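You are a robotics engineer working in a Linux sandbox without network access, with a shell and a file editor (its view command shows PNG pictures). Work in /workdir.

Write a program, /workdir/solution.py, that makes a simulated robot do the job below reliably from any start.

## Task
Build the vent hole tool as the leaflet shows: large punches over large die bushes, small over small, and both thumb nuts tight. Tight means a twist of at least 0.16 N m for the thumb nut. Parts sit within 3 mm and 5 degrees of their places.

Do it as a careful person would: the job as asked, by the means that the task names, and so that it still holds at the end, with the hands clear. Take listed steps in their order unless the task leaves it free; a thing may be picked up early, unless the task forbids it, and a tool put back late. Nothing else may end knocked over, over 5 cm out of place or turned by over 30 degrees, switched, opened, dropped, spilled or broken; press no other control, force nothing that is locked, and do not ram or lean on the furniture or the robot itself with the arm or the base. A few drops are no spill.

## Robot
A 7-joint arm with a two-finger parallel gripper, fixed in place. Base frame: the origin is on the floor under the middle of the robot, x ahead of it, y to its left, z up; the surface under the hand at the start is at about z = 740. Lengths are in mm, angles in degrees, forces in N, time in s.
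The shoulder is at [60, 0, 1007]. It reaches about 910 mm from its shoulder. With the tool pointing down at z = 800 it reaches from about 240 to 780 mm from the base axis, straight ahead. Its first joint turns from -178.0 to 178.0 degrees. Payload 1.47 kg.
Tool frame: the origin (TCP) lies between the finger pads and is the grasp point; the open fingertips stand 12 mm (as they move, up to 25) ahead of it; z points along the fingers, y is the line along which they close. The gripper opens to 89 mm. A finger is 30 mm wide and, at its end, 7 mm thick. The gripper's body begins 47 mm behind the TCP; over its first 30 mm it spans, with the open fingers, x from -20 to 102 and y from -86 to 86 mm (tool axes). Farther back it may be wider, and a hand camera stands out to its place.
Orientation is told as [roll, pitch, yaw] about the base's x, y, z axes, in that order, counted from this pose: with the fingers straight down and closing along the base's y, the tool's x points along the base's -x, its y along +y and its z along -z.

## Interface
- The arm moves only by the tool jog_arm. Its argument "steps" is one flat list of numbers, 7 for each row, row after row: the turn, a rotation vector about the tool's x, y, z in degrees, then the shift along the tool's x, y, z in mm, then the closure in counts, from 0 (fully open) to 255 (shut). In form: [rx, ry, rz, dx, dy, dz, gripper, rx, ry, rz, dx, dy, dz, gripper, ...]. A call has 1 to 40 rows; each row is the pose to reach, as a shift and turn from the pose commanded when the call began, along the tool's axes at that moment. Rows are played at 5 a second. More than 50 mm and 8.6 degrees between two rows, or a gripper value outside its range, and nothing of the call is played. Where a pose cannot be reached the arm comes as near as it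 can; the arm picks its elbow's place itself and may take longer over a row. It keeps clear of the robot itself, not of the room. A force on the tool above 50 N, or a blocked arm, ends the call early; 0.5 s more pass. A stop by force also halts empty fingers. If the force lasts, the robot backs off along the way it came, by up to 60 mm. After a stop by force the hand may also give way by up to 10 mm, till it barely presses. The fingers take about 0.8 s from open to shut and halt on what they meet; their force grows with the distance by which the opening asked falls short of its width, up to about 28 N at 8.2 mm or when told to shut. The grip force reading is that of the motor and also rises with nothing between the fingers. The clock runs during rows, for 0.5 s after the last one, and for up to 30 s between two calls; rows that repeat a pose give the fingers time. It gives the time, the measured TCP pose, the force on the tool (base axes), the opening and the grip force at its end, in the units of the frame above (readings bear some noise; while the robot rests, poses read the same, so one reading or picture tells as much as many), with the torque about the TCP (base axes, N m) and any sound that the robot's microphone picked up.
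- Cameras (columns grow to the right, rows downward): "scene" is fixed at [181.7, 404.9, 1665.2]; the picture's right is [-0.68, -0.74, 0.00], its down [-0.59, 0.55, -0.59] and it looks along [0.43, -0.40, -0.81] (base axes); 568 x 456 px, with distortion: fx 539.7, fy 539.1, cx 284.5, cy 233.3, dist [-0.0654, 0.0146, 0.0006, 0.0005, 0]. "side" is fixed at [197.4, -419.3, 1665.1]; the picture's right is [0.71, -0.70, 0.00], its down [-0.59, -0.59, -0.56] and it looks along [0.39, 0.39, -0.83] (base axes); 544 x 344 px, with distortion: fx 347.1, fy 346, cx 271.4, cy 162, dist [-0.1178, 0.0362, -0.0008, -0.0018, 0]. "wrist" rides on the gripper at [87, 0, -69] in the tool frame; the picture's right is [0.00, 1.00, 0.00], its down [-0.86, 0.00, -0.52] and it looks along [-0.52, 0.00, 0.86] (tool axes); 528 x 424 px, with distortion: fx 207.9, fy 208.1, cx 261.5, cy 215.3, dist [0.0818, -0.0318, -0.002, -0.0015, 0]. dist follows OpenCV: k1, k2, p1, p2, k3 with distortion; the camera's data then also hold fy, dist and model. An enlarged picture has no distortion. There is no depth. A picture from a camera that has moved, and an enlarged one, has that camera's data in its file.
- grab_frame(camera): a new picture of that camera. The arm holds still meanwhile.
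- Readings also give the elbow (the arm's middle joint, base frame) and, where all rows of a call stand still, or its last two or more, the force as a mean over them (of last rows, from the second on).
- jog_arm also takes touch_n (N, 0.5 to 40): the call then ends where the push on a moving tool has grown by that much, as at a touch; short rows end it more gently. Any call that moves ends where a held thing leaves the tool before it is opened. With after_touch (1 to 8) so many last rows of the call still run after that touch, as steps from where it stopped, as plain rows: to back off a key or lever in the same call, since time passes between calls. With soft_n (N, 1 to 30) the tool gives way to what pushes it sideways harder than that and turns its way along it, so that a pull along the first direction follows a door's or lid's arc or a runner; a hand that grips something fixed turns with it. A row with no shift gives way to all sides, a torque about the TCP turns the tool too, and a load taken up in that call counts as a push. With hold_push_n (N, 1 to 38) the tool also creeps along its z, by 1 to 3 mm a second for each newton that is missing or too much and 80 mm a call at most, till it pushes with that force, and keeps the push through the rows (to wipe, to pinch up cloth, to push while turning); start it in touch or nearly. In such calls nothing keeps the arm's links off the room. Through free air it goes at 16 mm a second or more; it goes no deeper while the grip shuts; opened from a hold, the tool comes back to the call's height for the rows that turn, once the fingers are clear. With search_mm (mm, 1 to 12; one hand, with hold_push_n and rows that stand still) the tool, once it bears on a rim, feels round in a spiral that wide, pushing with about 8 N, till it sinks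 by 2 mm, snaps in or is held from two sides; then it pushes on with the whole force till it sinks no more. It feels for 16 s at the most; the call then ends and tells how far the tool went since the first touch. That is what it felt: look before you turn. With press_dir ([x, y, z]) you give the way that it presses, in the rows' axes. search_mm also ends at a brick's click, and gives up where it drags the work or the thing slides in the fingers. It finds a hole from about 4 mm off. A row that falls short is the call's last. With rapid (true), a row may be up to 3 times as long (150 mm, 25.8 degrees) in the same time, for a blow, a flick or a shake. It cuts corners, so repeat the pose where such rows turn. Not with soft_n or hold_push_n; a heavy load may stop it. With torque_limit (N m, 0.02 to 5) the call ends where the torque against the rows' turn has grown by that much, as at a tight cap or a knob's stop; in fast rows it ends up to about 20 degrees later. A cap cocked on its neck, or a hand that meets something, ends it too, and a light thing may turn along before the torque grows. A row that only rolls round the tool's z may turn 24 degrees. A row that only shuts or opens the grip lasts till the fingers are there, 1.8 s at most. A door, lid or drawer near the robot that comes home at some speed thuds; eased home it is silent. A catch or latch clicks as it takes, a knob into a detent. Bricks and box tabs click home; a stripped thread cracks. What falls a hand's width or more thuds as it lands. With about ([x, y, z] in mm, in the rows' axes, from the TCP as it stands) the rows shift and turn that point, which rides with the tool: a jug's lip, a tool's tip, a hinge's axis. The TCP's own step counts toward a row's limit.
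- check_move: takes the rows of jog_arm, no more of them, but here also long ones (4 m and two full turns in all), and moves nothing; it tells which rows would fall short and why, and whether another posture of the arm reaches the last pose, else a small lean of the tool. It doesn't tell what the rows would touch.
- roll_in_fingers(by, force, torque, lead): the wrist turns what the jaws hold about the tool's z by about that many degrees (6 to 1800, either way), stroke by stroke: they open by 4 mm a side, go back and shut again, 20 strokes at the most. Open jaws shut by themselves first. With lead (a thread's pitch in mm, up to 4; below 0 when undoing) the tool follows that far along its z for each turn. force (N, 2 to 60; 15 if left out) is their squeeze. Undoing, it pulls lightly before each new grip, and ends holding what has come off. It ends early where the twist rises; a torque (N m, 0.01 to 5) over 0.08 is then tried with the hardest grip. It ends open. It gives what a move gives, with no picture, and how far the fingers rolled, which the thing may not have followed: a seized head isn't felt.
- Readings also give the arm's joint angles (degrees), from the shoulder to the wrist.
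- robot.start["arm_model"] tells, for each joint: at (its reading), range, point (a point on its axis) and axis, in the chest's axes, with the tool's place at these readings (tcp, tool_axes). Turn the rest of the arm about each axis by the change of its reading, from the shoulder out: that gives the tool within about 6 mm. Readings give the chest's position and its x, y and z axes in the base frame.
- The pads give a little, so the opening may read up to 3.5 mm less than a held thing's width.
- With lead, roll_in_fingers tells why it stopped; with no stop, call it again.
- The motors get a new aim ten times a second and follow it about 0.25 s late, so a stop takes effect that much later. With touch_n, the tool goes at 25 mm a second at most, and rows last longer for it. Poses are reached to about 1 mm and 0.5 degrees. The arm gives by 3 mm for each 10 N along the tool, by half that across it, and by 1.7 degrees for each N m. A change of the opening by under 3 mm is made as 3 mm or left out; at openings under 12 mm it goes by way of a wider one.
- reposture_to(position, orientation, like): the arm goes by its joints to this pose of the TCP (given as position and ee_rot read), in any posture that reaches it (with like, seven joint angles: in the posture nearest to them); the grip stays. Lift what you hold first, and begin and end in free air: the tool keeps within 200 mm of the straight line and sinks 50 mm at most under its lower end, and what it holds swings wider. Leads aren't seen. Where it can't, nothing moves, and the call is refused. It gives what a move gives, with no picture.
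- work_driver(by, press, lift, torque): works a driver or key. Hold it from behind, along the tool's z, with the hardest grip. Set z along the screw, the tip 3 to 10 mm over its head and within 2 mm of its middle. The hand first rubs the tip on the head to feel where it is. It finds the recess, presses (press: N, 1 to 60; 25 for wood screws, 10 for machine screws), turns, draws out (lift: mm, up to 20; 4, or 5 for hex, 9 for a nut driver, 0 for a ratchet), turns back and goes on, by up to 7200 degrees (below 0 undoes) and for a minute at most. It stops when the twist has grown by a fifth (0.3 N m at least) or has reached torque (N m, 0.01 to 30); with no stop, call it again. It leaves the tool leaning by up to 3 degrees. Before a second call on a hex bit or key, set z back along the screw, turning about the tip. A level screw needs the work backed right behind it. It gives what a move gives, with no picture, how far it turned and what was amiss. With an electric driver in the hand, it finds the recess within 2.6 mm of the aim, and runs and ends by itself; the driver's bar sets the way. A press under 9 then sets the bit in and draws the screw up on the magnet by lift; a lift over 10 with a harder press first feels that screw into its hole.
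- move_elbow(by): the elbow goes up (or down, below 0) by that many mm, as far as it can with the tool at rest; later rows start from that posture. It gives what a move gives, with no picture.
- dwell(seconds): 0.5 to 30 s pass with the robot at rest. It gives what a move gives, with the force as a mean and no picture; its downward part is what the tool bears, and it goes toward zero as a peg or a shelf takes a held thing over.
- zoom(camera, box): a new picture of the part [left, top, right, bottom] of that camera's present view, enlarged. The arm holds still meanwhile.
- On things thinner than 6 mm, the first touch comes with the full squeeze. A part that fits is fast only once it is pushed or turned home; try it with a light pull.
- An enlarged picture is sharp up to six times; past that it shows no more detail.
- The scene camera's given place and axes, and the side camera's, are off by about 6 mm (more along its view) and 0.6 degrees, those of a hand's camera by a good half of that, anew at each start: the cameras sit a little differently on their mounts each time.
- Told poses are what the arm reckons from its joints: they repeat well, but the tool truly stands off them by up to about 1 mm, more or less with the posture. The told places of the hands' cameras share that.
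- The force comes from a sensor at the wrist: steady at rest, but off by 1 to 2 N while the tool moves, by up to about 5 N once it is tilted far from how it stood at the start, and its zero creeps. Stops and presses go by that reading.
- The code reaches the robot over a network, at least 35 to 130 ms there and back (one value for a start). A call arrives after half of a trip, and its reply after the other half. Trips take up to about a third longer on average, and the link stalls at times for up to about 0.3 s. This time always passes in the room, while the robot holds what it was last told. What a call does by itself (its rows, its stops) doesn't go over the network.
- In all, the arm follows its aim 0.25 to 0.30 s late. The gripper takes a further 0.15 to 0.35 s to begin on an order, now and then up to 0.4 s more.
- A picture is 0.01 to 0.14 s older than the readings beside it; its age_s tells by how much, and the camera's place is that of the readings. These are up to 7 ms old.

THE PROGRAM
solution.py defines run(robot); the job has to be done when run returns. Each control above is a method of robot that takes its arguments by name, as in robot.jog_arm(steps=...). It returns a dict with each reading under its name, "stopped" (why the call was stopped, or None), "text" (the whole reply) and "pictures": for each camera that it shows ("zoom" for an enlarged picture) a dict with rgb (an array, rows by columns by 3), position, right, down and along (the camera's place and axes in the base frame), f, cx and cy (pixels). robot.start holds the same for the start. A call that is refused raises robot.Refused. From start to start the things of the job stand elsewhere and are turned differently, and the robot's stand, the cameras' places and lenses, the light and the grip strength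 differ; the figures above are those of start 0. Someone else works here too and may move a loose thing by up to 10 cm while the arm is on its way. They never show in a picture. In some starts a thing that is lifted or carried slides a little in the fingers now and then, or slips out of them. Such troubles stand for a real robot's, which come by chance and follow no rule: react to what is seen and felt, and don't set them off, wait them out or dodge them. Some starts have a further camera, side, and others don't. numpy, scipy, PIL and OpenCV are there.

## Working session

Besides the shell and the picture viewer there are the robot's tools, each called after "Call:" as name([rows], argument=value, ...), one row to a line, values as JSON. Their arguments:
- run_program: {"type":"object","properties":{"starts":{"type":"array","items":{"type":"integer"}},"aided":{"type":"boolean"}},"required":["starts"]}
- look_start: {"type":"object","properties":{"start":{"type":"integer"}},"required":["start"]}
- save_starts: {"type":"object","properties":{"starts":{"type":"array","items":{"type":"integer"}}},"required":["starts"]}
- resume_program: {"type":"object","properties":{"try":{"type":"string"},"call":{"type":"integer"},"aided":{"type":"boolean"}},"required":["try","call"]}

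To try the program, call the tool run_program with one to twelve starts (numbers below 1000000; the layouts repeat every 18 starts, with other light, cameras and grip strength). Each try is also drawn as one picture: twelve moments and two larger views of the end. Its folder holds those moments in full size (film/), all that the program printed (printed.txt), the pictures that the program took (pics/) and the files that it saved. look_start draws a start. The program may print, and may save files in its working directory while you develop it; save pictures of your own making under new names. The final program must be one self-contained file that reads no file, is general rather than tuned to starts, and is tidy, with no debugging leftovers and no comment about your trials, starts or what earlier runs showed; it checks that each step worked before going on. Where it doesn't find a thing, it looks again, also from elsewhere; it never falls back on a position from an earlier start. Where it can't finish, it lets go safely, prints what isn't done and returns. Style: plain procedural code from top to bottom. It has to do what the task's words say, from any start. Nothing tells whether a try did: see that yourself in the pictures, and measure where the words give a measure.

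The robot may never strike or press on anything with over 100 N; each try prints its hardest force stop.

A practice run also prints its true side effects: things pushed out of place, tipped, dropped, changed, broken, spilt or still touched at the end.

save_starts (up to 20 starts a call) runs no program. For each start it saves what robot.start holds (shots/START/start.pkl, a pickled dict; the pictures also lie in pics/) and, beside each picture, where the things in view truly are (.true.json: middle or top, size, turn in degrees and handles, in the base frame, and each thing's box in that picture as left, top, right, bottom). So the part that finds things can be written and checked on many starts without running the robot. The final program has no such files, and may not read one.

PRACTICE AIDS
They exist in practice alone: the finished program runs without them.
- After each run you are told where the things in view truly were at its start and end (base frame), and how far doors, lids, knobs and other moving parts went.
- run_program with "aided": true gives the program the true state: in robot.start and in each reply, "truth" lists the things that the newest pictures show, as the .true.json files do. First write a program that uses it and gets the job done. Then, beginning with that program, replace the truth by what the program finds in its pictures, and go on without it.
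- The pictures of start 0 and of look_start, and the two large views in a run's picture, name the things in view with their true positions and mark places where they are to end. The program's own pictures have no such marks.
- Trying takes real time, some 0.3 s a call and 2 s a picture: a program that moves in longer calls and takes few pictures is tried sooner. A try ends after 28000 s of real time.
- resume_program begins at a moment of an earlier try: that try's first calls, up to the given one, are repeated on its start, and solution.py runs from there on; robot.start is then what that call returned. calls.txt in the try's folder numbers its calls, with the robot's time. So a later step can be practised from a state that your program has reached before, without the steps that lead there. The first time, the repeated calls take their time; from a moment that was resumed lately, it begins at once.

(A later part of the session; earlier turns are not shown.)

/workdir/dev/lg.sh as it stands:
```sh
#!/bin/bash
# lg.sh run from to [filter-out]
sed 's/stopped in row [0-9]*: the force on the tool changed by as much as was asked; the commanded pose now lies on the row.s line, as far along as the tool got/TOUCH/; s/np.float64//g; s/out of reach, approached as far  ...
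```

Call:
run_program(starts=[17,19,9,21,28,24,26,27,32,34,35,29])

```text
start 17: the program did not end by itself; ended at 865 s after 577 calls; force stops 0; side effects: none; picture: runs/016_start17/film.png
truly, at the start (base frame, mm): large die bush middle [699.0, 176.0, 751.0], turned -119.0 degrees; large spring sleeve middle [728.0, 87.0, 751.0], turned 116.0 degrees; large punch middle [602.0, 59.0, 760.0], turned 4.0 degrees; small die bush middle [542.0, 336.0, 751.0], turned -4.0 degrees; small spring sleeve middle [756.0, -152.0, 751.0], turned 105.0 degrees; small punch middle [655.0, -370.0, 760.0], turned -93.0 degrees; large die bush middle [565.0, 426.0, 751.0], turned 25.0 degrees; large spring sleeve middle [506.0, -24.0, 751.0], turned -165.0 degrees; large punch middle [775.0, -318.0, 760.0], turned 96.0 degrees; small die bush middle [376.0, 230.0, 751.0], turned 3.0 degrees; small spring sleeve middle [614.0, 133.0, 751.0], turned 76.0 degrees; small punch middle [699.0, 30.0, 760.0], turned 23.0 degrees; punch guide middle [531.0, 562.0, 746.0], turned -133.0 degrees; striker bar middle [738.0, 509.0, 745.0], turned 102.0 degrees; brass spacer middle [602.0, 329.0, 747.0], turned -168.0 degrees; buffer ring middle [723.0, 337.0, 744.0], turned -99.0 degrees
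truly, at the end (base frame, mm): large die bush middle [652.0, 143.0, 750.0], turned -48.0 degrees; large spring sleeve middle [728.0, 87.0, 751.0], turned 116.0 degrees; large punch middle [602.0, 59.0, 760.0], turned 4.0 degrees; small die bush middle [560.0, 50.0, 761.0], turned 76.0 degrees; small spring sleeve middle [756.0, -152.0, 751.0], turned 105.0 degrees; small punch middle [655.0, -370.0, 760.0], turned -93.0 degrees; large die bush middle [560.0, 84.0, 761.0], turned 53.0 degrees; large spring sleeve middle [506.0, -24.0, 751.0], turned -165.0 degrees; large punch middle [775.0, -318.0, 760.0], turned 96.0 degrees; small die bush middle [560.0, 116.0, 761.0], turned -179.0 degrees; small spring sleeve middle [613.0, 119.0, 751.0], turned 93.0 degrees; small punch middle [699.0, 30.0, 760.0], turned 23.0 degrees; punch guide middle [531.0, 562.0, 746.0], turned -133.0 degrees; striker bar middle [738.0, 509.0, 745.0], turned 102.0 degrees; brass spacer middle [602.0, 329.0, 747.0], turned -168.0 degrees; buffer ring middle [723.0, 337.0, 744.0], turned -99.0 degrees

start 19: the program ran to its end; ended at 1366 s after 725 calls; force stops 0; side effects: none; picture: runs/016_start19/film.png
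truly, at the start (base frame, mm): large die bush middle [672.0, -47.0, 751.0], turned 34.0 degrees; large spring sleeve middle [412.0, -220.0, 751.0], turned 116.0 degrees; large punch middle [551.0, -299.0, 760.0], turned 79.0 degrees; small die bush middle [723.0, -57.0, 751.0], turned 70.0 degrees; small spring sleeve middle [486.0, -278.0, 751.0], turned 163.0 degrees; small punch middle [368.0, -463.0, 760.0], turned 154.0 degrees; large die bush middle [422.0, 377.0, 751.0], turned 160.0 degrees; large spring sleeve middle [540.0, -340.0, 751.0], turned 176.0 degrees; large punch middle [678.0, -140.0, 760.0], turned 149.0 degrees; small die bush middle [568.0, 384.0, 751.0], turned 119.0 degrees; small spring sleeve middle [617.0, -239.0, 751.0], turned 57.0 degrees; small punch middle [673.0, -194.0, 760.0], turned -33.0 degrees; punch guide middle [443.0, 182.0, 746.0], turned -157.0 degrees; striker bar middle [641.0, 187.0, 745.0], turned -85.0 degrees; brass spacer middle [755.0, -4.0, 747.0], turned -137.0 degrees; buffer ring middle [635.0, 11.0, 744.0], turned 48.0 degrees
truly, at the end (base frame, mm): large die bush middle [560.0, -66.0, 761.0], turned -29.0 degrees; large spring sleeve middle [561.0, -1.0, 796.0], turned 114.0 degrees; large punch middle [561.0, -66.0, 796.0], turned 55.0 degrees; small die bush middle [560.0, -100.0, 761.0], turned -27.0 degrees; small spring sleeve middle [561.0, -100.0, 796.0], turned -104.0 degrees; small punch middle [560.0, -101.0, 796.0], turned 157.0 degrees; large die bush middle [560.0, 0.0, 761.0], turned 15.0 degrees; large spring sleeve middle [561.0, -67.0, 796.0], turned 151.0 degrees; large punch middle [561.0, -1.0, 796.0], turned 102.0 degrees; small die bush middle [560.0, -35.0, 761.0], turned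 -9.0 degrees; small spring sleeve middle [561.0, -34.0, 796.0], turned 170.0 degrees; small punch middle [561.0, -35.0, 796.0], turned -86.0 degrees; punch guide middle [560.0, -50.0, 782.0], turned -90.0 degrees; striker bar middle [560.0, -50.0, 822.0], turned 90.0 degrees; brass spacer middle [560.0, -134.0, 769.0], turned -98.0 degrees; buffer ring middle [560.0, -134.0, 831.0], turned 29.0 degrees
built 20 surveys 6 t 1366.2

start 9: the program ran to its end; ended at 1635 s after 842 calls; force stops 0; side effects: none; picture: runs/016_start9/film.png
truly, at the start (base frame, mm): large die bush middle [594.0, 20.0, 751.0], turned -65.0 degrees; large spring sleeve middle [627.0, 157.0, 751.0], turned 114.0 degrees; large punch middle [388.0, -253.0, 760.0], turned -167.0 degrees; small die bush middle [405.0, 264.0, 751.0], turned -145.0 degrees; small spring sleeve middle [794.0, -118.0, 751.0], turned -132.0 degrees; small punch middle [489.0, -270.0, 760.0], turned -117.0 degrees; large die bush middle [426.0, 580.0, 751.0], turned 149.0 degrees; large spring sleeve middle [556.0, 62.0, 751.0], turned 90.0 degrees; large punch middle [677.0, 194.0, 760.0], turned 149.0 degrees; small die bush middle [484.0, 421.0, 751.0], turned -146.0 degrees; small spring sleeve middle [524.0, -71.0, 751.0], turned 64.0 degrees; small punch middle [515.0, 59.0, 760.0], turned -167.0 degrees; punch guide middle [589.0, 553.0, 746.0], turned -76.0 degrees; striker bar middle [725.0, 462.0, 745.0], turned -76.0 degrees; brass spacer middle [438.0, 196.0, 747.0], turned -11.0 degrees; buffer ring middle [808.0, -72.0, 744.0], turned 41.0 degrees
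truly, at the end (base frame, mm): large die bush middle [560.0, 184.0, 761.0], turned -8.0 degrees; large spring sleeve middle [561.0, 183.0, 796.0], turned 167.0 degrees; large punch middle [561.0, 183.0, 796.0], turned -70.0 degrees; small die bush middle [560.0, 216.0, 761.0], turned 88.0 degrees; small spring sleeve middle [560.0, 215.0, 796.0], turned -33.0 degrees; small punch middle [561.0, 215.0, 796.0], turned -18.0 degrees; large die bush middle [560.0, 249.0, 761.0], turned 1.0 degrees; large spring sleeve middle [561.0, 250.0, 796.0], turned 93.0 degrees; large punch middle [561.0, 250.0, 796.0], turned 28.0 degrees; small die bush middle [560.0, 150.0, 761.0], turned -101.0 degrees; small spring sleeve middle [560.0, 150.0, 796.0], turned 132.0 degrees; small punch middle [561.0, 150.0, 796.0], turned -114.0 degrees; punch guide middle [560.0, 200.0, 782.0], turned -90.0 degrees; striker bar middle [560.0, 199.0, 822.0], turned 90.0 degrees; brass spacer middle [560.0, 284.0, 769.0], turned 48.0 degrees; buffer ring middle [560.0, 116.0, 831.0], turned 58.0 degrees
built 20 surveys 9 t 1634.7

start 21: the program ran to its end; ended at 1969 s after 1023 calls; force stops 0; side effects: none; picture: runs/016_start21/film.png
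truly, at the start (base frame, mm): large die bush middle [740.0, 177.0, 751.0], turned 74.0 degrees; large spring sleeve middle [671.0, 17.0, 751.0], turned -25.0 degrees; large punch middle [682.0, 164.0, 760.0], turned 126.0 degrees; small die bush middle [584.0, 219.0, 751.0], turned 42.0 degrees; small spring sleeve middle [490.0, -391.0, 751.0], turned -91.0 degrees; small punch middle [505.0, -170.0, 760.0], turned -133.0 degrees; large die bush middle [692.0, 111.0, 751.0], turned -81.0 degrees; large spring sleeve middle [602.0, -183.0, 751.0], turned 97.0 degrees; large punch middle [642.0, -39.0, 760.0], turned -35.0 degrees; small die bush middle [828.0, 286.0, 751.0], turned -27.0 degrees; small spring sleeve middle [620.0, -126.0, 751.0], turned 80.0 degrees; small punch middle [558.0, -148.0, 760.0], turned 104.0 degrees; punch guide middle [471.0, -25.0, 746.0], turned 109.0 degrees; striker bar middle [503.0, 272.0, 745.0], turned -79.0 degrees; brass spacer middle [670.0, 395.0, 747.0], turned 41.0 degrees; buffer ring middle [436.0, 144.0, 744.0], turned 0.0 degrees
truly, at the end (base frame, mm): large die bush middle [560.0, -16.0, 766.0], turned -6.0 degrees; large spring sleeve middle [671.0, 17.0, 751.0], turned -25.0 degrees; large punch middle [682.0, 164.0, 760.0], turned 126.0 degrees; small die bush middle [401.0, -28.0, 748.0], turned -168.0 degrees; small spring sleeve middle [490.0, -391.0, 751.0], turned -91.0 degrees; small punch middle [505.0, -170.0, 760.0], turned -133.0 degrees; large die bush middle [580.0, 1.0, 773.0], turned -143.0 degrees; large spring sleeve middle [602.0, -183.0, 751.0], turned 97.0 degrees; large punch middle [642.0, -39.0, 760.0], turned -35.0 degrees; small die bush middle [560.0, -51.0, 761.0], turned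 42.0 degrees; small spring sleeve middle [620.0, -126.0, 751.0], turned 80.0 degrees; small punch middle [558.0, -148.0, 760.0], turned 104.0 degrees; punch guide middle [471.0, -25.0, 746.0], turned 109.0 degrees; striker bar middle [503.0, 272.0, 745.0], turned -79.0 degrees; brass spacer middle [670.0, 395.0, 747.0], turned 41.0 degrees; buffer ring middle [436.0, 144.0, 744.0], turned 0.0 degrees
Not done: large die bush, small die bush, large die bush, brass spacer, brass spacer, punch guide, small spring sleeve, large spring sleeve, small spring sleeve, large spring sleeve, small punch, large punch, small punch, large punch, striker bar, buffer ring, buffer ring, thumb nut, thumb nut
built 1 surveys 8 t 1969.1

start 28: the program ran to its end; ended at 1342 s after 708 calls; force stops 0; side effects: none; picture: runs/016_start28/film.png
truly, at the start (base frame, mm): large die bush middle [614.0, 277.0, 751.0], turned -95.0 degrees; large spring sleeve middle [574.0, -102.0, 751.0], turned -14.0 degrees; large punch middle [552.0, 2.0, 760.0], turned 113.0 degrees; small die bush middle [348.0, 589.0, 751.0], turned 115.0 degrees; small spring sleeve middle [629.0, 176.0, 751.0], turned -42.0 degrees; small punch middle [672.0, 5.0, 760.0], turned 173.0 degrees; large die bush middle [615.0, 604.0, 751.0], turned -143.0 degrees; large spring sleeve middle [521.0, -214.0, 751.0], turned -161.0 degrees; large punch middle [563.0, -222.0, 760.0], turned -147.0 degrees; small die bush middle [475.0, 408.0, 751.0], turned 17.0 degrees; small spring sleeve middle [556.0, 39.0, 751.0], turned 3.0 degrees; small punch middle [529.0, -112.0, 760.0], turned 3.0 degrees; punch guide middle [609.0, 465.0, 746.0], turned -98.0 degrees; striker bar middle [718.0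, 434.0, 745.0], turned -114.0 degrees; brass spacer middle [375.0, 531.0, 747.0], turned -156.0 degrees; buffer ring middle [495.0, -75.0, 744.0], turned -102.0 degrees
truly, at the end (base frame, mm): large die bush middle [561.0, 184.0, 761.0], turned -54.0 degrees; large spring sleeve middle [561.0, 185.0, 796.0], turned 65.0 degrees; large punch middle [561.0, 251.0, 796.0], turned 148.0 degrees; small die bush middle [560.0, 215.0, 761.0], turned -35.0 degrees; small spring sleeve middle [561.0, 151.0, 796.0], turned 0.0 degrees; large die bush middle [560.0, 250.0, 761.0], turned -18.0 degrees; large spring sleeve middle [560.0, 251.0, 796.0], turned 150.0 degrees; large punch middle [560.0, 185.0, 796.0], turned -63.0 degrees; small die bush middle [560.0, 150.0, 761.0], turned 60.0 degrees; small spring sleeve middle [560.0, 217.0, 796.0], turned 36.0 degrees; small punch middle [561.0, 151.0, 796.0], turned 69.0 degrees; punch guide middle [560.0, 200.0, 782.0], turned -90.0 degrees; striker bar middle [560.0, 200.0, 822.0], turned -90.0 degrees; brass spacer middle [560.0, 284.0, 769.0], turned 172.0 degrees; buffer ring middle [560.0, 116.0, 831.0], turned -81.0 degrees; brass spacer middle [560.0, 116.0, 769.0], turned -134.0 degrees
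built 20 surveys 6 t 1341.7

start 24: the program ran to its end; ended at 1196 s after 589 calls; force stops 0; side effects: none; picture: runs/016_start24/film.png
truly, at the start (base frame, mm): large die bush middle [415.0, 306.0, 751.0], turned 28.0 degrees; large spring sleeve middle [762.0, -235.0, 751.0], turned -3.0 degrees; large punch middle [501.0, -272.0, 760.0], turned -67.0 degrees; small die bush middle [485.0, 541.0, 751.0], turned -63.0 degrees; small spring sleeve middle [630.0, 148.0, 751.0], turned 73.0 degrees; small punch middle [541.0, -171.0, 760.0], turned 0.0 degrees; large die bush middle [505.0, 208.0, 751.0], turned -155.0 degrees; large spring sleeve middle [605.0, -93.0, 751.0], turned -137.0 degrees; large punch middle [546.0, -342.0, 760.0], turned -125.0 degrees; small die bush middle [549.0, 278.0, 751.0], turned -157.0 degrees; small spring sleeve middle [553.0, -86.0, 751.0], turned -160.0 degrees; small punch middle [801.0, -280.0, 760.0], turned 144.0 degrees; punch guide middle [574.0, 425.0, 746.0], turned -78.0 degrees; striker bar middle [733.0, 442.0, 745.0], turned -81.0 degrees; brass spacer middle [627.0, -33.0, 747.0], turned 18.0 degrees; buffer ring middle [491.0, -58.0, 744.0], turned -93.0 degrees
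truly, at the end (base frame, mm): large die bush middle [560.0, 84.0, 761.0], turned 48.0 degrees; large spring sleeve middle [560.0, 150.0, 796.0], turned -60.0 degrees; large punch middle [560.0, 150.0, 796.0], turned -95.0 degrees; small die bush middle [560.0, 116.0, 761.0], turned 159.0 degrees; small spring sleeve middle [560.0, 50.0, 796.0], turned 133.0 degrees; large die bush middle [560.0, 150.0, 761.0], turned 62.0 degrees; large spring sleeve middle [560.0, 84.0, 796.0], turned -52.0 degrees; large punch middle [560.0, 84.0, 796.0], turned -39.0 degrees; small die bush middle [560.0, 50.0, 761.0], turned -96.0 degrees; small spring sleeve middle [560.0, 116.0, 796.0], turned 120.0 degrees; punch guide middle [560.0, 100.0, 782.0], turned -90.0 degrees; striker bar middle [560.0, 100.0, 822.0], turned -90.0 degrees; brass spacer middle [560.0, 16.0, 769.0], turned 27.0 degrees; buffer ring middle [560.0, 184.0, 831.0], turned -61.0 degrees; brass spacer middle [560.0, 184.0, 769.0], turned -83.0 degrees; buffer ring middle [560.0, 16.0, 831.0], turned 35.0 degrees
built 20 surveys 3 t 1196.0

start 26: the program ran to its end; ended at 1143 s after 587 calls; force stops 0; side effects: none; picture: runs/016_start26/film.png
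truly, at the start (base frame, mm): large die bush middle [507.0, 307.0, 751.0], turned 175.0 degrees; large spring sleeve middle [443.0, 152.0, 751.0], turned -40.0 degrees; large punch middle [635.0, 306.0, 760.0], turned -151.0 degrees; small die bush middle [645.0, 398.0, 751.0], turned 178.0 degrees; small spring sleeve middle [631.0, 196.0, 751.0], turned -150.0 degrees; small punch middle [687.0, 308.0, 760.0], turned 40.0 degrees; large die bush middle [725.0, 547.0, 751.0], turned -171.0 degrees; large spring sleeve middle [770.0, 40.0, 751.0], turned 20.0 degrees; large punch middle [729.0, -24.0, 760.0], turned -102.0 degrees; small die bush middle [528.0, 732.0, 751.0], turned -155.0 degrees; small spring sleeve middle [495.0, 33.0, 751.0], turned -30.0 degrees; small punch middle [536.0, 8.0, 760.0], turned -117.0 degrees; punch guide middle [456.0, 534.0, 746.0], turned -102.0 degrees; striker bar middle [602.0, 605.0, 745.0], turned -90.0 degrees; brass spacer middle [616.0, 116.0, 747.0], turned 14.0 degrees; buffer ring middle [658.0, 239.0, 744.0], turned -73.0 degrees
truly, at the end (base frame, mm): large die bush middle [560.0, 284.0, 761.0], turned -99.0 degrees; large spring sleeve middle [560.0, 350.0, 796.0], turned -130.0 degrees; large punch middle [560.0, 284.0, 796.0], turned -119.0 degrees; small die bush middle [560.0, 316.0, 761.0], turned -138.0 degrees; small spring sleeve middle [560.0, 250.0, 796.0], turned -93.0 degrees; small punch middle [560.0, 316.0, 796.0], turned 96.0 degrees; large die bush middle [560.0, 350.0, 761.0], turned 59.0 degrees; large spring sleeve middle [560.0, 284.0, 796.0], turned 91.0 degrees; large punch middle [560.0, 350.0, 796.0], turned -160.0 degrees; small die bush middle [560.0, 250.0, 761.0], turned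 -124.0 degrees; small spring sleeve middle [560.0, 316.0, 796.0], turned 56.0 degrees; small punch middle [560.0, 250.0, 796.0], turned -65.0 degrees; punch guide middle [560.0, 300.0, 782.0], turned -90.0 degrees; striker bar middle [560.0, 300.0, 822.0], turned -90.0 degrees; brass spacer middle [560.0, 216.0, 769.0], turned 19.0 degrees; buffer ring middle [560.0, 216.0, 831.0], turned -72.0 degrees
built 20 surveys 3 t 1142.8

start 27: the program ran to its end; ended at 1977 s after 1454 calls; force stops 0; side effects: none; picture: runs/016_start27/film.png
truly, at the start (base frame, mm): large die bush middle [594.0, 20.0, 751.0], turned -65.0 degrees; large spring sleeve middle [627.0, 157.0, 751.0], turned 114.0 degrees; large punch middle [388.0, -253.0, 760.0], turned -167.0 degrees; small die bush middle [405.0, 264.0, 751.0], turned -145.0 degrees; small spring sleeve middle [794.0, -118.0, 751.0], turned -132.0 degrees; small punch middle [489.0, -270.0, 760.0], turned -117.0 degrees; large die bush middle [426.0, 580.0, 751.0], turned 149.0 degrees; large spring sleeve middle [556.0, 62.0, 751.0], turned 90.0 degrees; large punch middle [677.0, 194.0, 760.0], turned 149.0 degrees; small die bush middle [484.0, 421.0, 751.0], turned -146.0 degrees; small spring sleeve middle [524.0, -71.0, 751.0], turned 64.0 degrees; small punch middle [515.0, 59.0, 760.0], turned -167.0 degrees; punch guide middle [589.0, 553.0, 746.0], turned -76.0 degrees; striker bar middle [725.0, 462.0, 745.0], turned -76.0 degrees; brass spacer middle [438.0, 196.0, 747.0], turned -11.0 degrees; buffer ring middle [808.0, -72.0, 744.0], turned 41.0 degrees
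truly, at the end (base frame, mm): large die bush middle [561.0, 250.0, 761.0], turned -162.0 degrees; large spring sleeve middle [627.0, 157.0, 751.0], turned 114.0 degrees; large punch middle [388.0, -253.0, 760.0], turned -167.0 degrees; small die bush middle [560.0, 216.0, 761.0], turned 96.0 degrees; small spring sleeve middle [468.0, 149.0, 751.0], turned -88.0 degrees; small punch middle [489.0, -270.0, 760.0], turned -117.0 degrees; large die bush middle [560.0, 184.0, 761.0], turned 151.0 degrees; large spring sleeve middle [556.0, 62.0, 751.0], turned 90.0 degrees; large punch middle [677.0, 194.0, 760.0], turned 149.0 degrees; small die bush middle [560.0, 150.0, 761.0], turned -100.0 degrees; small spring sleeve middle [524.0, -71.0, 751.0], turned 64.0 degrees; small punch middle [515.0, 59.0, 760.0], turned -167.0 degrees; punch guide middle [561.0, 200.0, 782.0], turned -90.0 degrees; striker bar middle [725.0, 462.0, 745.0], turned -76.0 degrees; brass spacer middle [560.0, 284.0, 769.0], turned -9.0 degrees; buffer ring middle [808.0, -72.0, 744.0], turned 41.0 degrees
Not done: small spring sleeve, large spring sleeve, small spring sleeve, large spring sleeve, small punch, large punch, small punch, large punch, striker bar, buffer ring, buffer ring, thumb nut, thumb nut
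built 7 surveys 6 t 1977.1

start 32: the program ran to its end; ended at 1214 s after 592 calls; force stops 0; side effects: none; picture: runs/016_start32/film.png
truly, at the start (base frame, mm): large die bush middle [634.0, 79.0, 751.0], turned -4.0 degrees; large spring sleeve middle [457.0, -12.0, 751.0], turned 105.0 degrees; large punch middle [662.0, 120.0, 760.0], turned -93.0 degrees; small die bush middle [631.0, 322.0, 751.0], turned -180.0 degrees; small spring sleeve middle [612.0, 170.0, 751.0], turned 125.0 degrees; small punch middle [728.0, 93.0, 760.0], turned 33.0 degrees; large die bush middle [538.0, 366.0, 751.0], turned 5.0 degrees; large spring sleeve middle [586.0, -257.0, 751.0], turned -135.0 degrees; large punch middle [787.0, -182.0, 760.0], turned 79.0 degrees; small die bush middle [551.0, 423.0, 751.0], turned -87.0 degrees; small spring sleeve middle [633.0, 37.0, 751.0], turned 44.0 degrees; small punch middle [543.0, -171.0, 760.0], turned -163.0 degrees; punch guide middle [697.0, 520.0, 746.0], turned 46.0 degrees; striker bar middle [808.0, 370.0, 745.0], turned -171.0 degrees; brass spacer middle [486.0, -83.0, 747.0], turned 143.0 degrees; buffer ring middle [490.0, 249.0, 744.0], turned 175.0 degrees
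truly, at the end (base frame, mm): large die bush middle [561.0, 84.0, 761.0], turned 48.0 degrees; large spring sleeve middle [560.0, 150.0, 796.0], turned 32.0 degrees; large punch middle [561.0, 150.0, 796.0], turned -164.0 degrees; small die bush middle [560.0, 50.0, 761.0], turned -120.0 degrees; small spring sleeve middle [561.0, 50.0, 796.0], turned 175.0 degrees; small punch middle [560.0, 117.0, 796.0], turned 100.0 degrees; large die bush middle [560.0, 150.0, 761.0], turned -126.0 degrees; large spring sleeve middle [560.0, 85.0, 796.0], turned -41.0 degrees; large punch middle [561.0, 84.0, 796.0], turned 153.0 degrees; small die bush middle [560.0, 116.0, 761.0], turned 142.0 degrees; small spring sleeve middle [560.0, 116.0, 796.0], turned 129.0 degrees; small punch middle [561.0, 50.0, 796.0], turned -84.0 degrees; punch guide middle [561.0, 100.0, 782.0], turned -90.0 degrees; striker bar middle [560.0, 100.0, 822.0], turned -90.0 degrees; brass spacer middle [560.0, 184.0, 769.0], turned 171.0 degrees; buffer ring middle [560.0, 184.0, 831.0], turned 167.0 degrees
built 20 surveys 4 t 1214.0

start 34: the program ran to its end; ended at 2074 s after 1191 calls; force stops 0; side effects: none; picture: runs/016_start34/film.png
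truly, at the start (base frame, mm): large die bush middle [758.0, 79.0, 751.0], turned 161.0 degrees; large spring sleeve middle [454.0, -464.0, 751.0], turned 11.0 degrees; large punch middle [795.0, -79.0, 760.0], turned -16.0 degrees; small die bush middle [728.0, 157.0, 751.0], turned 127.0 degrees; small spring sleeve middle [539.0, -213.0, 751.0], turned -140.0 degrees; small punch middle [544.0, 89.0, 760.0], turned 89.0 degrees; large die bush middle [489.0, 364.0, 751.0], turned -35.0 degrees; large spring sleeve middle [615.0, -214.0, 751.0], turned -168.0 degrees; large punch middle [645.0, -287.0, 760.0], turned -162.0 degrees; small die bush middle [694.0, 81.0, 751.0], turned -169.0 degrees; small spring sleeve middle [674.0, -48.0, 751.0], turned 116.0 degrees; small punch middle [431.0, -115.0, 760.0], turned 28.0 degrees; punch guide middle [662.0, 269.0, 746.0], turned -86.0 degrees; striker bar middle [805.0, 332.0, 745.0], turned 49.0 degrees; brass spacer middle [572.0, 278.0, 747.0], turned 133.0 degrees; buffer ring middle [533.0, 161.0, 744.0], turned 72.0 degrees
truly, at the end (base frame, mm): 
built 20 surveys 11 t 2073.8

start 35: the program ran to its end; ended at 1394 s after 706 calls; force stops 0; side effects: none; picture: runs/016_start35/film.png
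truly, at the start (base frame, mm): large die bush middle [699.0, 176.0, 751.0], turned -119.0 degrees; large spring sleeve middle [728.0, 87.0, 751.0], turned 116.0 degrees; large punch middle [602.0, 59.0, 760.0], turned 4.0 degrees; small die bush middle [542.0, 336.0, 751.0], turned -4.0 degrees; small spring sleeve middle [756.0, -152.0, 751.0], turned 105.0 degrees; small punch middle [655.0, -370.0, 760.0], turned -93.0 degrees; large die bush middle [565.0, 426.0, 751.0], turned 25.0 degrees; large spring sleeve middle [506.0, -24.0, 751.0], turned -165.0 degrees; large punch middle [775.0, -318.0, 760.0], turned 96.0 degrees; small die bush middle [376.0, 230.0, 751.0], turned 3.0 degrees; small spring sleeve middle [614.0, 133.0, 751.0], turned 76.0 degrees; small punch middle [699.0, 30.0, 760.0], turned 23.0 degrees; punch guide middle [531.0, 562.0, 746.0], turned -133.0 degrees; striker bar middle [738.0, 509.0, 745.0], turned 102.0 degrees; brass spacer middle [602.0, 329.0, 747.0], turned -168.0 degrees; buffer ring middle [723.0, 337.0, 744.0], turned -99.0 degrees
truly, at the end (base frame, mm): large die bush middle [560.0, 83.0, 761.0], turned -67.0 degrees; large spring sleeve middle [560.0, 85.0, 796.0], turned 142.0 degrees; large punch middle [559.0, 151.0, 796.0], turned -54.0 degrees; small die bush middle [560.0, 50.0, 761.0], turned 51.0 degrees; small spring sleeve middle [560.0, 116.0, 796.0], turned 27.0 degrees; small punch middle [559.0, 50.0, 796.0], turned -1.0 degrees; large die bush middle [560.0, 150.0, 761.0], turned -104.0 degrees; large spring sleeve middle [559.0, 151.0, 796.0], turned 113.0 degrees; large punch middle [560.0, 84.0, 796.0], turned 165.0 degrees; small die bush middle [560.0, 116.0, 761.0], turned 118.0 degrees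; small punch middle [560.0, 116.0, 796.0], turned 103.0 degrees; punch guide middle [560.0, 100.0, 782.0], turned -90.0 degrees; striker bar middle [560.0, 100.0, 822.0], turned 90.0 degrees; brass spacer middle [560.0, 16.0, 769.0], turned -172.0 degrees; buffer ring middle [560.0, 184.0, 831.0], turned -104.0 degrees; brass spacer middle [560.0, 184.0, 769.0], turned 25.0 degrees
built 20 surveys 5 t 1394.1

start 29: the program ran to its end; ended at 2899 s after 1454 calls; force stops 0; side effects: none; picture: runs/016_start29/film.png
truly, at the start (base frame, mm): large die bush middle [500.0, 378.0, 751.0], turned 171.0 degrees; large spring sleeve middle [710.0, -1.0, 751.0], turned 164.0 degrees; large punch middle [519.0, -112.0, 760.0], turned 99.0 degrees; small die bush middle [554.0, 28.0, 751.0], turned 157.0 degrees; small spring sleeve middle [741.0, -55.0, 751.0], turned 160.0 degrees; small punch middle [805.0, -163.0, 760.0], turned 20.0 degrees; large die bush middle [762.0, 171.0, 751.0], turned 129.0 degrees; large spring sleeve middle [785.0, -53.0, 751.0], turned 10.0 degrees; large punch middle [565.0, -375.0, 760.0], turned -164.0 degrees; small die bush middle [638.0, 168.0, 751.0], turned -65.0 degrees; small spring sleeve middle [616.0, -101.0, 751.0], turned -57.0 degrees; small punch middle [709.0, 46.0, 760.0], turned 98.0 degrees; punch guide middle [576.0, 432.0, 746.0], turned 86.0 degrees; striker bar middle [799.0, 397.0, 745.0], turned -75.0 degrees; brass spacer middle [601.0, 242.0, 747.0], turned 95.0 degrees; buffer ring middle [664.0, 57.0, 744.0], turned 154.0 degrees
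truly, at the end (base frame, mm): 
Not done: large die bush, brass spacer, brass spacer, punch guide, small spring sleeve, large spring sleeve, small spring sleeve, large spring sleeve, small punch, large punch, small punch, large punch, striker bar, buffer ring, buffer ring, thumb nut, thumb nut
built 3 surveys 17 t 2898.9
```

```bash
cd /workdir; ls runs/016_start17; tail -5 runs/016_start17/printed.txt; tail -3 runs/016_start17/calls.txt; W=170 dev/lg.sh 016_start17 0 9999 | tail -70
```

```text
calls.txt
dbg.txt
film
film.png
pics
printed.txt
solution.py
state0037.pkl
state0049.pkl
state0075.pkl
state0093.pkl
state0106.pkl
state0134.pkl
state0152.pkl
state0163.pkl
state0193.pkl
state0205.pkl
state0235.pkl
state0243.pkl
state0273.pkl
state0290.pkl
state0309.pkl
state0326.pkl
state0344.pkl
state0360.pkl
state0378.pkl
state0391.pkl
state0419.pkl
state0434.pkl
state0447.pkl
state0495.pkl
state0516.pkl
state0536.pkl
state0551.pkl
575 865.0 s zoom
576 865.0 s zoom
577 865.1 s zoom
 508.6  grasp room 6.0 cost 6.0 turn 152 tilt 0 slide 0 z 2.0 False
 513.1  taken gap 21.6 force 27.9 err [ 0.1  -0.43  0.32]
 520.8  held [-0.52] s0.68 [-0.56  0.13] s0.68 gap 21.6 force 27.8
 524.6  set down large die bush 680.2,225.7,740.0 y170.0 P90 s0.00 [ 0.06 -0.06 -0.3 ] tilt 0
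 528.1 STEP 3 large die bush try 4 call 360
 531.1  look large die bush 680.2,225.7,740.0 y170.0 P90 s1.00 -> ['large die bush 680.7,225.2,740.0 y172.0 P90 s0.66']
 537.4  grasp room 6.0 cost 6.0 turn 152 tilt 0 slide 0 z 2.0 False
 541.7  taken gap 22.0 force 27.9 err [-0.3  -0.13  0.02]
 549.4  held [-1.17] s0.69 [-1.29  0.33] s0.68 gap 22.0 force 28.1
 549.4  SLID [-1.17]
 550.4  held [0.] s0.68 [-0.08  0.25] s0.68 gap 22.0 force 28.2
 554.2  set down large die bush 680.2,225.7,740.0 y-10.0 P90 s0.00 [ 0.53  0.01 -1.17] tilt -0
 558.3 STEP 3 large die bush try 5 call 378
 561.3  look large die bush 680.2,225.7,740.0 y-10.0 P90 s1.00 -> ['large die bush 681.2,225.2,740.0 y172.0 P90 s0.66']
 567.5  grasp room 6.0 cost 6.0 turn 152 tilt 0 slide 0 z 2.0 False
 571.9  taken gap 22.0 force 28.1 err [ 0.4  -0.13  0.02]
 575.8    stop: stopped in row 8: the held thing left the tool; the commanded pose is now the measured one [0.91 0.29 3.7 ] [0.1, 0.4, 0.1]
 579.5  FALL [681.3 226.  831.3]
 579.5 STEP 3 large die bush try 6 call 391
 596.1 seek large die bush [' 693.5,225.5,740.0 y132.0 P90 s0.48', ' 725.0,308.0,740.0 y84.0 P90 s0.30', ' 960.5,-167.5,740.0 y0.0 P90 s0.36', ' 939.5,-154.0,740.0 y156.0
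 616.7  look large die bush 693.5,225.5,740.0 y132.0 P90 s0.48 -> ['large die bush 692.5,227.5,740.0 y136.0 P90 s0.62']
 616.7 STEP 3 large die bush try 7 call 419
 618.0  look large die bush 692.5,227.5,740.0 y136.0 P90 s0.62 -> ['large die bush 692.5,227.0,740.0 y136.0 P90 s0.62']
 623.2  grasp room 6.0 cost 0.0 turn -65 tilt 55 slide -16 z 1.7 False
 628.0  taken gap 22.0 force 27.3 err [-0.03 -0.35  0.17]
 635.5  held [-0.35] s0.76 [-0.34  0.86] s0.76 gap 22.0 force 27.9
 639.3  set down large die bush 671.9,247.2,740.0 y292.0 s0.00 [ 0.46  0.16 -0.17] tilt -35
 643.4 STEP 3 large die bush try 8 call 434
 648.0  look large die bush 671.9,247.2,740.0 y292.0 s1.00 -> ['large die bush 672.2,246.5,740.0 y292.0 s0.70', 'large punch 674.5,247.5,740.0 y292.0 s0.69']
 650.9  grasp room 6.0 cost 0.0 turn 0 tilt 0 slide 0 z 14.0 True
 650.9  hover [0.57 0.27 0.  ] yaw 0.0 s0.73
 654.9  taken gap 20.9 force 27.8 err [-0.13  0.02  0.52]
 654.9    in hand [-0.05] s0.78
 664.2 INJECT large die bush 24/30 [560.1 149.8 813.6]
 664.2  FALL [560.1 149.8 813.6]
 664.2 STEP 3 large die bush try 9 call 447
 683.4 seek large die bush [' 526.2,717.2,740.0 y0.0 s0.36', ' 606.5,722.0,740.0 y96.0 P90 s0.44', ' 548.0,728.0,740.0 y84.0 P90 s0.41', ' 725.0,309.5,740.0 y84.0 P90 s0.
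 707.0  look small die bush 526.2,717.2,740.0 y0.0 s0.36 -> ['small die bush 530.0,727.4,740.0 y0.0 s0.06', 'large punch 530.0,714.0,740.0 y0.0 s0.10']
 708.5  look large die bush 606.5,722.0,740.0 y96.0 P90 s0.44 -> ['large die bush 606.5,722.0,740.0 y96.0 P90 s0.00']
 710.5  look large die bush 548.0,728.0,740.0 y84.0 P90 s0.41 -> ['large die bush 548.0,728.0,740.0 y84.0 P90 s0.00']
 713.9  look large die bush 725.0,309.5,740.0 y84.0 P90 s0.28 -> ['large die bush 730.0,308.5,740.0 y68.0 P90 s0.34', 'large die bush 726.5,292.5,740.0 y0.0 P90 s0.29']
 717.7  look large die bush 531.5,741.5,740.0 y84.0 P90 s0.33 -> ['large die bush 531.5,741.5,740.0 y84.0 P90 s0.00']
 729.6 anyhow 60 ['large die bush 559.7,149.3,750.5 y-88.7 P42 s0.78']
 752.6  look large die bush 559.7,149.3,750.5 y-88.7 P42 s0.78 -> ['large die bush 559.5,149.2,751.1 y-89.0 P41 s0.77']
 752.6 STEP 3 large die bush try 10 call 495
 759.0  upright [17.6, -11.8, 0.9, 120.5, 0.5, 50.2, -0.3]
 768.5  look large die bush 559.5,149.2,751.1 y-89.0 P41 s0.77 -> ['large die bush 559.7,148.9,750.7 y-89.2 P41 s0.77']
 777.3  grasp room 3.2 cost 7.8 turn -106 tilt 0 slide 0 z 25.2 False
 781.6  taken gap 21.6 force 27.5 err [-0.06  0.03 -0.22]
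 788.9  held [0.06] s0.90 [0.01 0.1 ] s0.90 gap 21.6 force 27.5
 792.5  set down large die bush 463.3,163.0,740.0 y202.0 s0.00 [ 0.13 -0.05  0.25] tilt 41
 796.0 STEP 3 large die bush try 11 call 516
 798.6  look large die bush 463.3,163.0,740.0 y202.0 s1.00 -> ['large die bush 463.1,162.7,740.0 y202.0 s0.78', 'large punch 465.1,163.8,740.0 y202.0 s0.67']
 801.4  grasp room 6.0 cost 0.1 turn 15 tilt 0 slide 0 z 14.0 True
 801.4  hover [0.23 0.28 0.  ] yaw 0.0 s0.77
 805.4  taken gap 22.0 force 27.9 err [-0.25 -0.12  0.12]
 805.4    in hand [-0.01] s0.84
 810.9    stop: out of reach [-50.91   4.82  91.4 ] [0.1, -0.3, -0.2]
 814.1  held [0.01] s0.82 [ 0.03 -0.19] s0.82 gap 22.0 force 28.0
 817.7  set down large die bush 443.7,170.8,740.0 y204.0 s0.00 [ 0.05 -0.22 -0.  ] tilt -0
 821.2 STEP 3 large die bush try 12 call 536
 828.9  upright [20.8, -11.8, 3.0, 120.5, 0.8, 50.3, -0.5]
 830.9  look large die bush 443.7,170.8,740.0 y204.0 s1.00 -> ['large die bush 443.5,170.3,740.0 y204.0 s0.77', 'large punch 445.8,171.2,740.0 y204.0 s0.67']
 833.6  grasp room 6.0 cost 0.0 turn 0 tilt 0 slide 0 z 14.0 True
 833.6  hover [0.35 0.1  0.  ] yaw 0.0 s0.71
 837.9  taken gap 22.0 force 27.9 err [-0.25  0.26 -0.08]
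 837.9    in hand [-0.22] s0.82
 846.2 INJECT large die bush 19/30 [559.6 150.2 905.5]
 846.2  FALL [559.6 150.2 905.5]
 846.2 STEP 3 large die bush try 13 call 551
```

```bash
cd /workdir && W=170 dev/lg.sh 016_start21 0 700 | head -150
```

```text
  43.8 base base 560.0,0.1,739.5 y90.0 s0.67 [ 2.46  0.43 -0.39 -0.43  0.38  0.16]
  43.8 STEP 0 small die bush try 1 call 37
  68.4  look small die bush 584.0,219.4,740.0 y0.0 s0.71 -> ['small die bush 584.0,219.2,740.0 y0.0 s0.80', 'small punch 586.3,219.5,740.0 y0.0 s0.66']
  72.3  grasp room 6.0 cost 0.0 turn 0 tilt 0 slide 0 z 14.0 True
  72.3  hover [0.61 0.02 0.  ] yaw 0.0 s0.71
  76.9  taken gap 15.9 force 27.8 err [ 0.16 -0.56  0.19]
  76.9    in hand [0.38] s0.71
  84.1 INJECT small die bush 12/24 [559.8 -47.3 904.8]
  84.1  FALL [559.8 -47.3 904.8]
  84.1 STEP 0 small die bush try 2 call 49
 103.6 seek small die bush [' 399.5,-26.5,740.0 y96.0 P90 s0.51', ' 725.6,626.7,740.0 y0.0 s0.38', ' 387.5,-484.0,740.0 y84.0 P90 s0.37', ' 723.5,621.5,740.0 y0.0 P90 s0.
 124.0  look small die bush 399.5,-26.5,740.0 y96.0 P90 s0.51 -> ['small die bush 401.5,-28.0,740.0 y100.0 P90 s0.66']
 124.0 STEP 0 small die bush try 3 call 77
 128.4  look small die bush 826.9,286.1,740.0 y0.0 s0.58 -> ['small die bush 827.7,285.8,740.0 y0.0 s0.76', 'small punch 830.0,286.3,740.0 y0.0 s0.67']
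 132.3  grasp room 6.0 cost 7.9 turn 0 tilt 24 slide 0 z 8.0 False
 132.3  hover [0.39 0.05 0.  ] yaw 0.0 s0.67
 137.6  taken gap 15.9 force 27.9 err [-0.05 -0.26  0.03]
 137.6    in hand [0.43] s0.54
 141.4  held [-0.2] s0.62 [-0.21  0.07] s0.62 gap 15.9 force 27.1
 145.3  set down small die bush 671.9,247.2,740.0 y202.0 s0.00 [0.04 0.45 0.3 ] tilt 24
 149.1 STEP 0 small die bush try 4 call 94
 151.7  look small die bush 671.9,247.2,740.0 y202.0 s1.00 -> ['small die bush 671.5,247.1,740.0 y202.0 s0.73', 'small punch 673.9,247.3,740.0 y202.0 s0.63']
 154.8  grasp room 6.0 cost 0.0 turn 0 tilt 0 slide 0 z 14.0 True
 154.8  hover [0.5  0.13 0.  ] yaw 0.0 s0.81
 159.2  taken gap 15.9 force 28.0 err [ 0.27 -0.03  0.19]
 159.2    in hand [0.61] s0.78
 165.8  held [0.] s0.79 [ 0.01 -0.12] s0.79 gap 15.9 force 28.0
 167.3   lined up [0.12 0.54 3.  ] yaw 0 0.0 j3 63
 170.9   down 0 [0.42 0.27 0.1 ] [-0.1, -0.3, 0.3]
 174.7  seated None [ 0.41 -0.4   0.  ] s0.93
 174.7 STEP 1 large die bush try 1 call 113
 179.1  look large die bush 692.1,111.5,740.0 y0.0 s0.72 -> ['large die bush 692.3,111.2,740.0 y0.0 s0.76', 'large punch 694.5,111.4,740.0 y0.0 s0.69']
 182.5  grasp room 6.0 cost 0.0 turn 0 tilt 0 slide 0 z 14.0 True
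 182.5  hover [0.48 0.41 0.  ] yaw 0.0 s0.76
 187.1  taken gap 21.9 force 28.1 err [-0.19  0.17 -0.38]
 187.1    in hand [0.22] s0.67
 193.6 INJECT large die bush 8/16 [561.4 -14.3 830. ]
 193.6  FALL [561.4 -14.3 830. ]
 193.6 STEP 1 large die bush try 2 call 126
 212.4 seek large die bush [' 404.0,-26.5,740.0 y96.0 P90 s0.47', ' 903.5,-292.0,740.0 y156.0 P90 s0.39', ' 954.5,183.5,740.0 y60.0 P90 s0.35', ' 720.5,-623.5,740.0 y0.0 
 233.1  look large die bush 404.0,-26.5,740.0 y96.0 P90 s0.47 -> ['large die bush 398.0,-29.0,740.0 y104.0 P90 s0.53']
 233.1 seek small die bush [' 903.5,-296.5,740.0 y156.0 P90 s0.41', ' 384.5,-487.0,740.0 y84.0 P90 s0.40', ' 317.0,192.5,740.0 y72.0 P90 s0.34', ' 956.0,186.5,740.0 y48.0
 241.1  look small die bush 903.5,-296.5,740.0 y156.0 P90 s0.41 -> ['small die bush 903.5,-296.5,740.0 y156.0 P90 s0.00']
 245.2  look small die bush 384.5,-487.0,740.0 y84.0 P90 s0.40 -> ['small die bush 382.0,-487.0,740.0 y80.0 P90 s0.31']
 252.1  look small die bush 317.0,192.5,740.0 y72.0 P90 s0.34 -> ['small die bush 311.5,188.5,740.0 y56.0 P90 s0.36']
 252.1  look small die bush 956.0,186.5,740.0 y48.0 P90 s0.32 -> ['small die bush 956.0,186.5,740.0 y48.0 P90 s0.00']
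 259.1  look small die bush 723.5,-622.0,740.0 y0.0 P90 s0.34 -> ['small die bush 723.5,-622.0,740.0 y0.0 P90 s0.00']
 271.6 anyhow 60 []
 295.5 anyhow 60 ['small die bush 666.4,-317.1,746.8 y43.7 P35 s0.39']
 313.7    stop: out of reach [-3.03 -1.37 -0.25] [0.2, -0.3, -0.1]
 313.7  look small die bush 666.4,-317.1,746.8 y43.7 P35 s0.39 -> ['small die bush 669.2,-316.9,742.1 y63.0 P28 s0.18']
 325.1 anyhow 60 ['small die bush 581.0,1.1,760.1 y-162.7 P12 s0.50', 'small die bush 539.4,71.9,795.6 y91.9 P43 s0.46']
 346.8  look small die bush 581.0,1.1,760.1 y-162.7 P12 s0.50 -> ['small die bush 577.5,3.2,761.0 y-147.3 P12 s0.33']
 358.1  look small die bush 539.4,71.9,795.6 y91.9 P43 s0.46 -> ['small die bush 542.2,70.0,805.3 y95.9 P51 s0.04']
 369.7 anyhow 60 []
 369.7 STEP 1 large die bush try 3 call 206
 382.5  upright [33.6, -12.0, -0.1, 120.8, 0.0, 49.9, 0.1]
 385.0  look large die bush 739.6,176.9,740.0 y0.0 s0.68 -> ['large die bush 740.6,177.0,740.0 y0.0 s0.72', 'large punch 742.8,177.3,740.0 y0.0 s0.68']
 389.1  grasp room 6.0 cost 0.0 turn 0 tilt 0 slide 0 z 14.0 True
 389.1  hover [-0.23 -0.19  0.  ] yaw 0.0 s0.84
 393.5  taken gap 21.9 force 27.9 err [-0.17 -0.22  0.42]
 393.5    in hand [0.26] s0.73
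 399.0  held [-0.] s0.69 [ 0.03 -0.41] s0.69 gap 21.9 force 27.6
 400.6   lined up [0.22 0.05 7.8 ] yaw -150 0.0 j3 -26
 402.0   down 0 [ 0.42 -0.05 19.8 ] [0.0, 0.0, 0.8]
 403.7   down 1 [ 0.52  0.05 19.7 ] [0.1, -0.1, 0.6]
 407.4   down 2 [ 0.21 -0.72 19.6 ] [0.1, -0.3, 0.4]
 411.1   down 3 [ 0.07  1.53 19.7 ] [0.1, -0.4, 0.7]
 414.9   down 4 [ 1.96  0.99 19.7 ] [0.4, -0.1, 0.8]
 418.7   down 5 [-0.1  -0.17 19.4 ] [-0.1, 0.0, 0.6]
 422.5   down 6 [ 2.08  0.09 19.5 ] [0.0, -0.1, 0.6]
 426.2   down 7 [-0.69  0.7  19.5 ] [-0.3, 0.1, 1.1]
 430.0   down 8 [ 1.55  2.46 19.6 ] [0.4, 0.0, 0.5]
 433.7   down 9 [ 0.28 -1.22 19.5 ] [0.2, 0.3, 0.8]
 437.6  held [-0.] s0.69 [ 0.02 -0.34] s0.69 gap 21.9 force 27.6
 439.4   lined up [0.51 0.1  7.7 ] yaw -150 0.0 j3 -26
 440.8   down 0 [ 0.61  0.2  19.7 ] [-0.1, -0.3, 0.9]
 442.5   down 1 [ 0.81  0.1  19.6 ] [0.4, -0.3, 0.6]
 446.2   down 2 [ 1.58 -0.52 19.6 ] [0.4, -0.1, 0.7]
 449.9   down 3 [-0.25  0.74 19.4 ] [0.3, -0.3, 0.6]
 453.6   down 4 [ 1.38  0.46 19.8 ] [0.5, -0.3, 0.8]
 457.3   down 5 [-0.38 -0.15 19.6 ] [0.1, 0.0, 0.7]
 461.1   down 6 [ 2.25 -0.13 19.6 ] [0.3, -0.1, 0.7]
 464.8   down 7 [-0.65  0.54 19.7 ] [0.4, 0.0, 0.8]
 468.5   down 8 [ 1.35  1.96 19.5 ] [0.5, 0.0, 0.8]
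 472.2   down 9 [ 0.16 -1.61 19.7 ] [0.4, -0.3, 0.8]
 478.8  held [-0.03] s0.66 [-0.03 -0.13] s0.66 gap 21.6 force 28.3
 482.7  set down large die bush 701.5,-67.4,740.0 y174.0 s0.00 [0.41 0.57 0.  ] tilt 0
 486.5 STEP 1 large die bush try 4 call 287
 489.3  look large die bush 701.5,-67.4,740.0 y174.0 s1.00 -> ['large die bush 701.2,-67.3,740.0 y174.0 s0.78', 'large punch 703.4,-67.7,740.0 y174.0 s0.73']
 492.4  grasp room 6.0 cost 0.0 turn 0 tilt 0 slide 0 z 14.0 True
 492.4  hover [ 0.57 -0.03  0.  ] yaw 0.0 s0.78
 496.8  taken gap 21.6 force 28.5 err [-0.36 -0.28 -0.28]
 496.8    in hand [0.2] s0.70
 502.9  held [0.03] s0.72 [ 0.05 -0.28] s0.71 gap 21.6 force 28.2
 504.6   lined up [0.67 0.2  8.4 ] yaw -150 0.0 j3 -22
 506.0   down 0 [ 0.29  0.17 20.3 ] [0.5, -0.1, 0.5]
 507.7   down 1 [ 0.59  0.57 20.3 ] [-0.1, -0.1, 0.9]
 511.4   down 2 [ 1.62 -0.92 20.6 ] [0.4, 0.0, 0.8]
 515.1   down 3 [ 0.46  0.25 20.4 ] [0.4, 0.1, 0.7]
 518.8   down 4 [ 1.85 -0.1  20.4 ] [0.4, -0.1, 1.1]
 522.6   down 5 [ 0.43 -1.67 20.  ] [0.0, -0.3, 0.9]
 526.3   down 6 [ 4.06 -1.85 20.5 ] [-0.1, -0.1, 1.2]
 530.2   down 7 [ 0.73 -1.17 20.3 ] [0.6, -0.1, 0.8]
 533.9   down 8 [ 3.27 -0.43 20.4 ] [-0.2, -0.2, 1.1]
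 537.7   down 9 [ 2.02 -4.1  20.3 ] [0.1, -0.3, 0.8]
 541.6  held [0.02] s0.71 [ 0.04 -0.27] s0.71 gap 21.6 force 27.9
 543.2   lined up [ 0.11 -0.24  8.5 ] yaw -150 0.0 j3 -21
 544.6   down 0 [ 0.62 -0.24 20.5 ] [0.6, -0.3, 0.8]
 546.5   down 1 [ 0.55  0.2  20.4 ] [0.2, -0.5, 1.2]
 550.2   down 2 [ 1.88 -0.58 20.4 ] [0.5, -0.1, 0.8]
 554.0   down 3 [ 0.53  1.13 20.4 ] [-0.2, -0.1, 1.1]
 557.7   down 4 [ 2.19  0.19 20.5 ] [0.1, 0.2, 1.0]
 561.4   down 5 [ 0.99 -1.31 20.4 ] [0.0, -0.2, 0.9]
 565.1   down 6 [ 3.69 -1.41 20.4 ] [0.5, 0.0, 0.7]
 568.9   down 7 [ 0.73 -0.97 20.3 ] [0.5, 0.0, 1.0]
 572.7   down 8 [ 2.52  0.38 20.3 ] [0.4, -0.1, 0.8]
 576.4   down 9 [ 1.82 -3.62 20.1 ] [0.0, 0.1, 0.8]
 582.9  held [0.01] s0.66 [ 0.01 -0.06] s0.66 gap 21.6 force 28.0
 586.8  set down large die bush 701.5,-67.4,740.0 y174.0 s0.00 [ 0.16 -0.33 -0.  ] tilt 0
 590.8 STEP 1 large die bush try 5 call 367
 593.5  look large die bush 701.5,-67.4,740.0 y174.0 s1.00 -> ['large die bush 701.1,-67.8,740.0 y174.0 s0.77', 'large punch 703.3,-68.2,740.0 y174.0 s0.69']
 596.7  grasp room 6.0 cost 0.0 turn 0 tilt 0 slide 0 z 14.0 True
 596.7  hover [ 0.42 -0.49  0.  ] yaw 0.0 s0.82
 601.1  taken gap 21.6 force 28.1 err [0.17 0.19 0.02]
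 601.1    in hand [0.32] s0.70
 607.3  held [0.01] s0.69 [ 0.04 -0.43] s0.69 gap 21.6 force 28.2
 608.9   lined up [-0.18 -0.14  8.1 ] yaw -150 0.0 j3 -18
 610.5   down 0 [ 0.6  -0.14 20.  ] [0.6, -0.3, 0.8]
 612.2   down 1 [ 0.68 -0.03 20.  ] [0.5, -0.2, 0.9]
 616.0   down 2 [ 1.41 -1.1  20.  ] [0.7, 0.0, 1.1]
 619.6   down 3 [ 0.14  0.8  20.  ] [0.4, 0.0, 0.9]
 623.4   down 4 [ 1.35  0.77 19.8 ] [0.3, -0.6, 0.8]
 627.1   down 5 [-0.05 -0.33 20.1 ] [0.5, 0.1, 0.9]
 631.0   down 6 [ 2.89 -0.27 20.  ] [0.6, -0.2, 0.9]
 634.9   down 7 [-0.77  0.5  20.  ] [0.4, -0.3, 0.8]
 638.5   down 8 [ 1.43  1.6  20.  ] [0.5, -0.2, 0.8]
 642.3   down 9 [ 0.77 -1.47 20.  ] [0.4, -0.2, 0.7]
 646.3  held [0.02] s0.69 [ 0.04 -0.39] s0.68 gap 21.6 force 27.8
 647.8   lined up [0.06 0.1  8.2 ] yaw -150 0.0 j3 -18
 649.3   down 0 [ 0.46  0.2  20.2 ] [0.1, -0.2, 1.2]
 651.0   down 1 [ 0.56  0.6  20.2 ] [0.1, -0.2, 1.4]
 654.8   down 2 [ 1.39 -0.37 20.  ] [0.4, -0.6, 0.9]
 658.7   down 3 [ 0.07  1.04 20.2 ] [0.3, -0.3, 0.9]
 662.4   down 4 [ 1.53  1.15 19.8 ] [0.2, -0.3, 0.8]
 666.1   down 5 [-0.17 -0.23 19.8 ] [0.5, 0.0, 1.0]
 669.9   down 6 [ 2.58 -0.32 19.9 ] [0.6, -0.2, 0.9]
 673.6   down 7 [-1.06  0.82 19.9 ] [0.0, 0.0, 0.9]
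 677.3   down 8 [ 1.41  2.   20.  ] [0.4, -0.2, 0.8]
 681.0   down 9 [ 0.38 -1.54 20.  ] [0.3, -0.1, 0.8]
```

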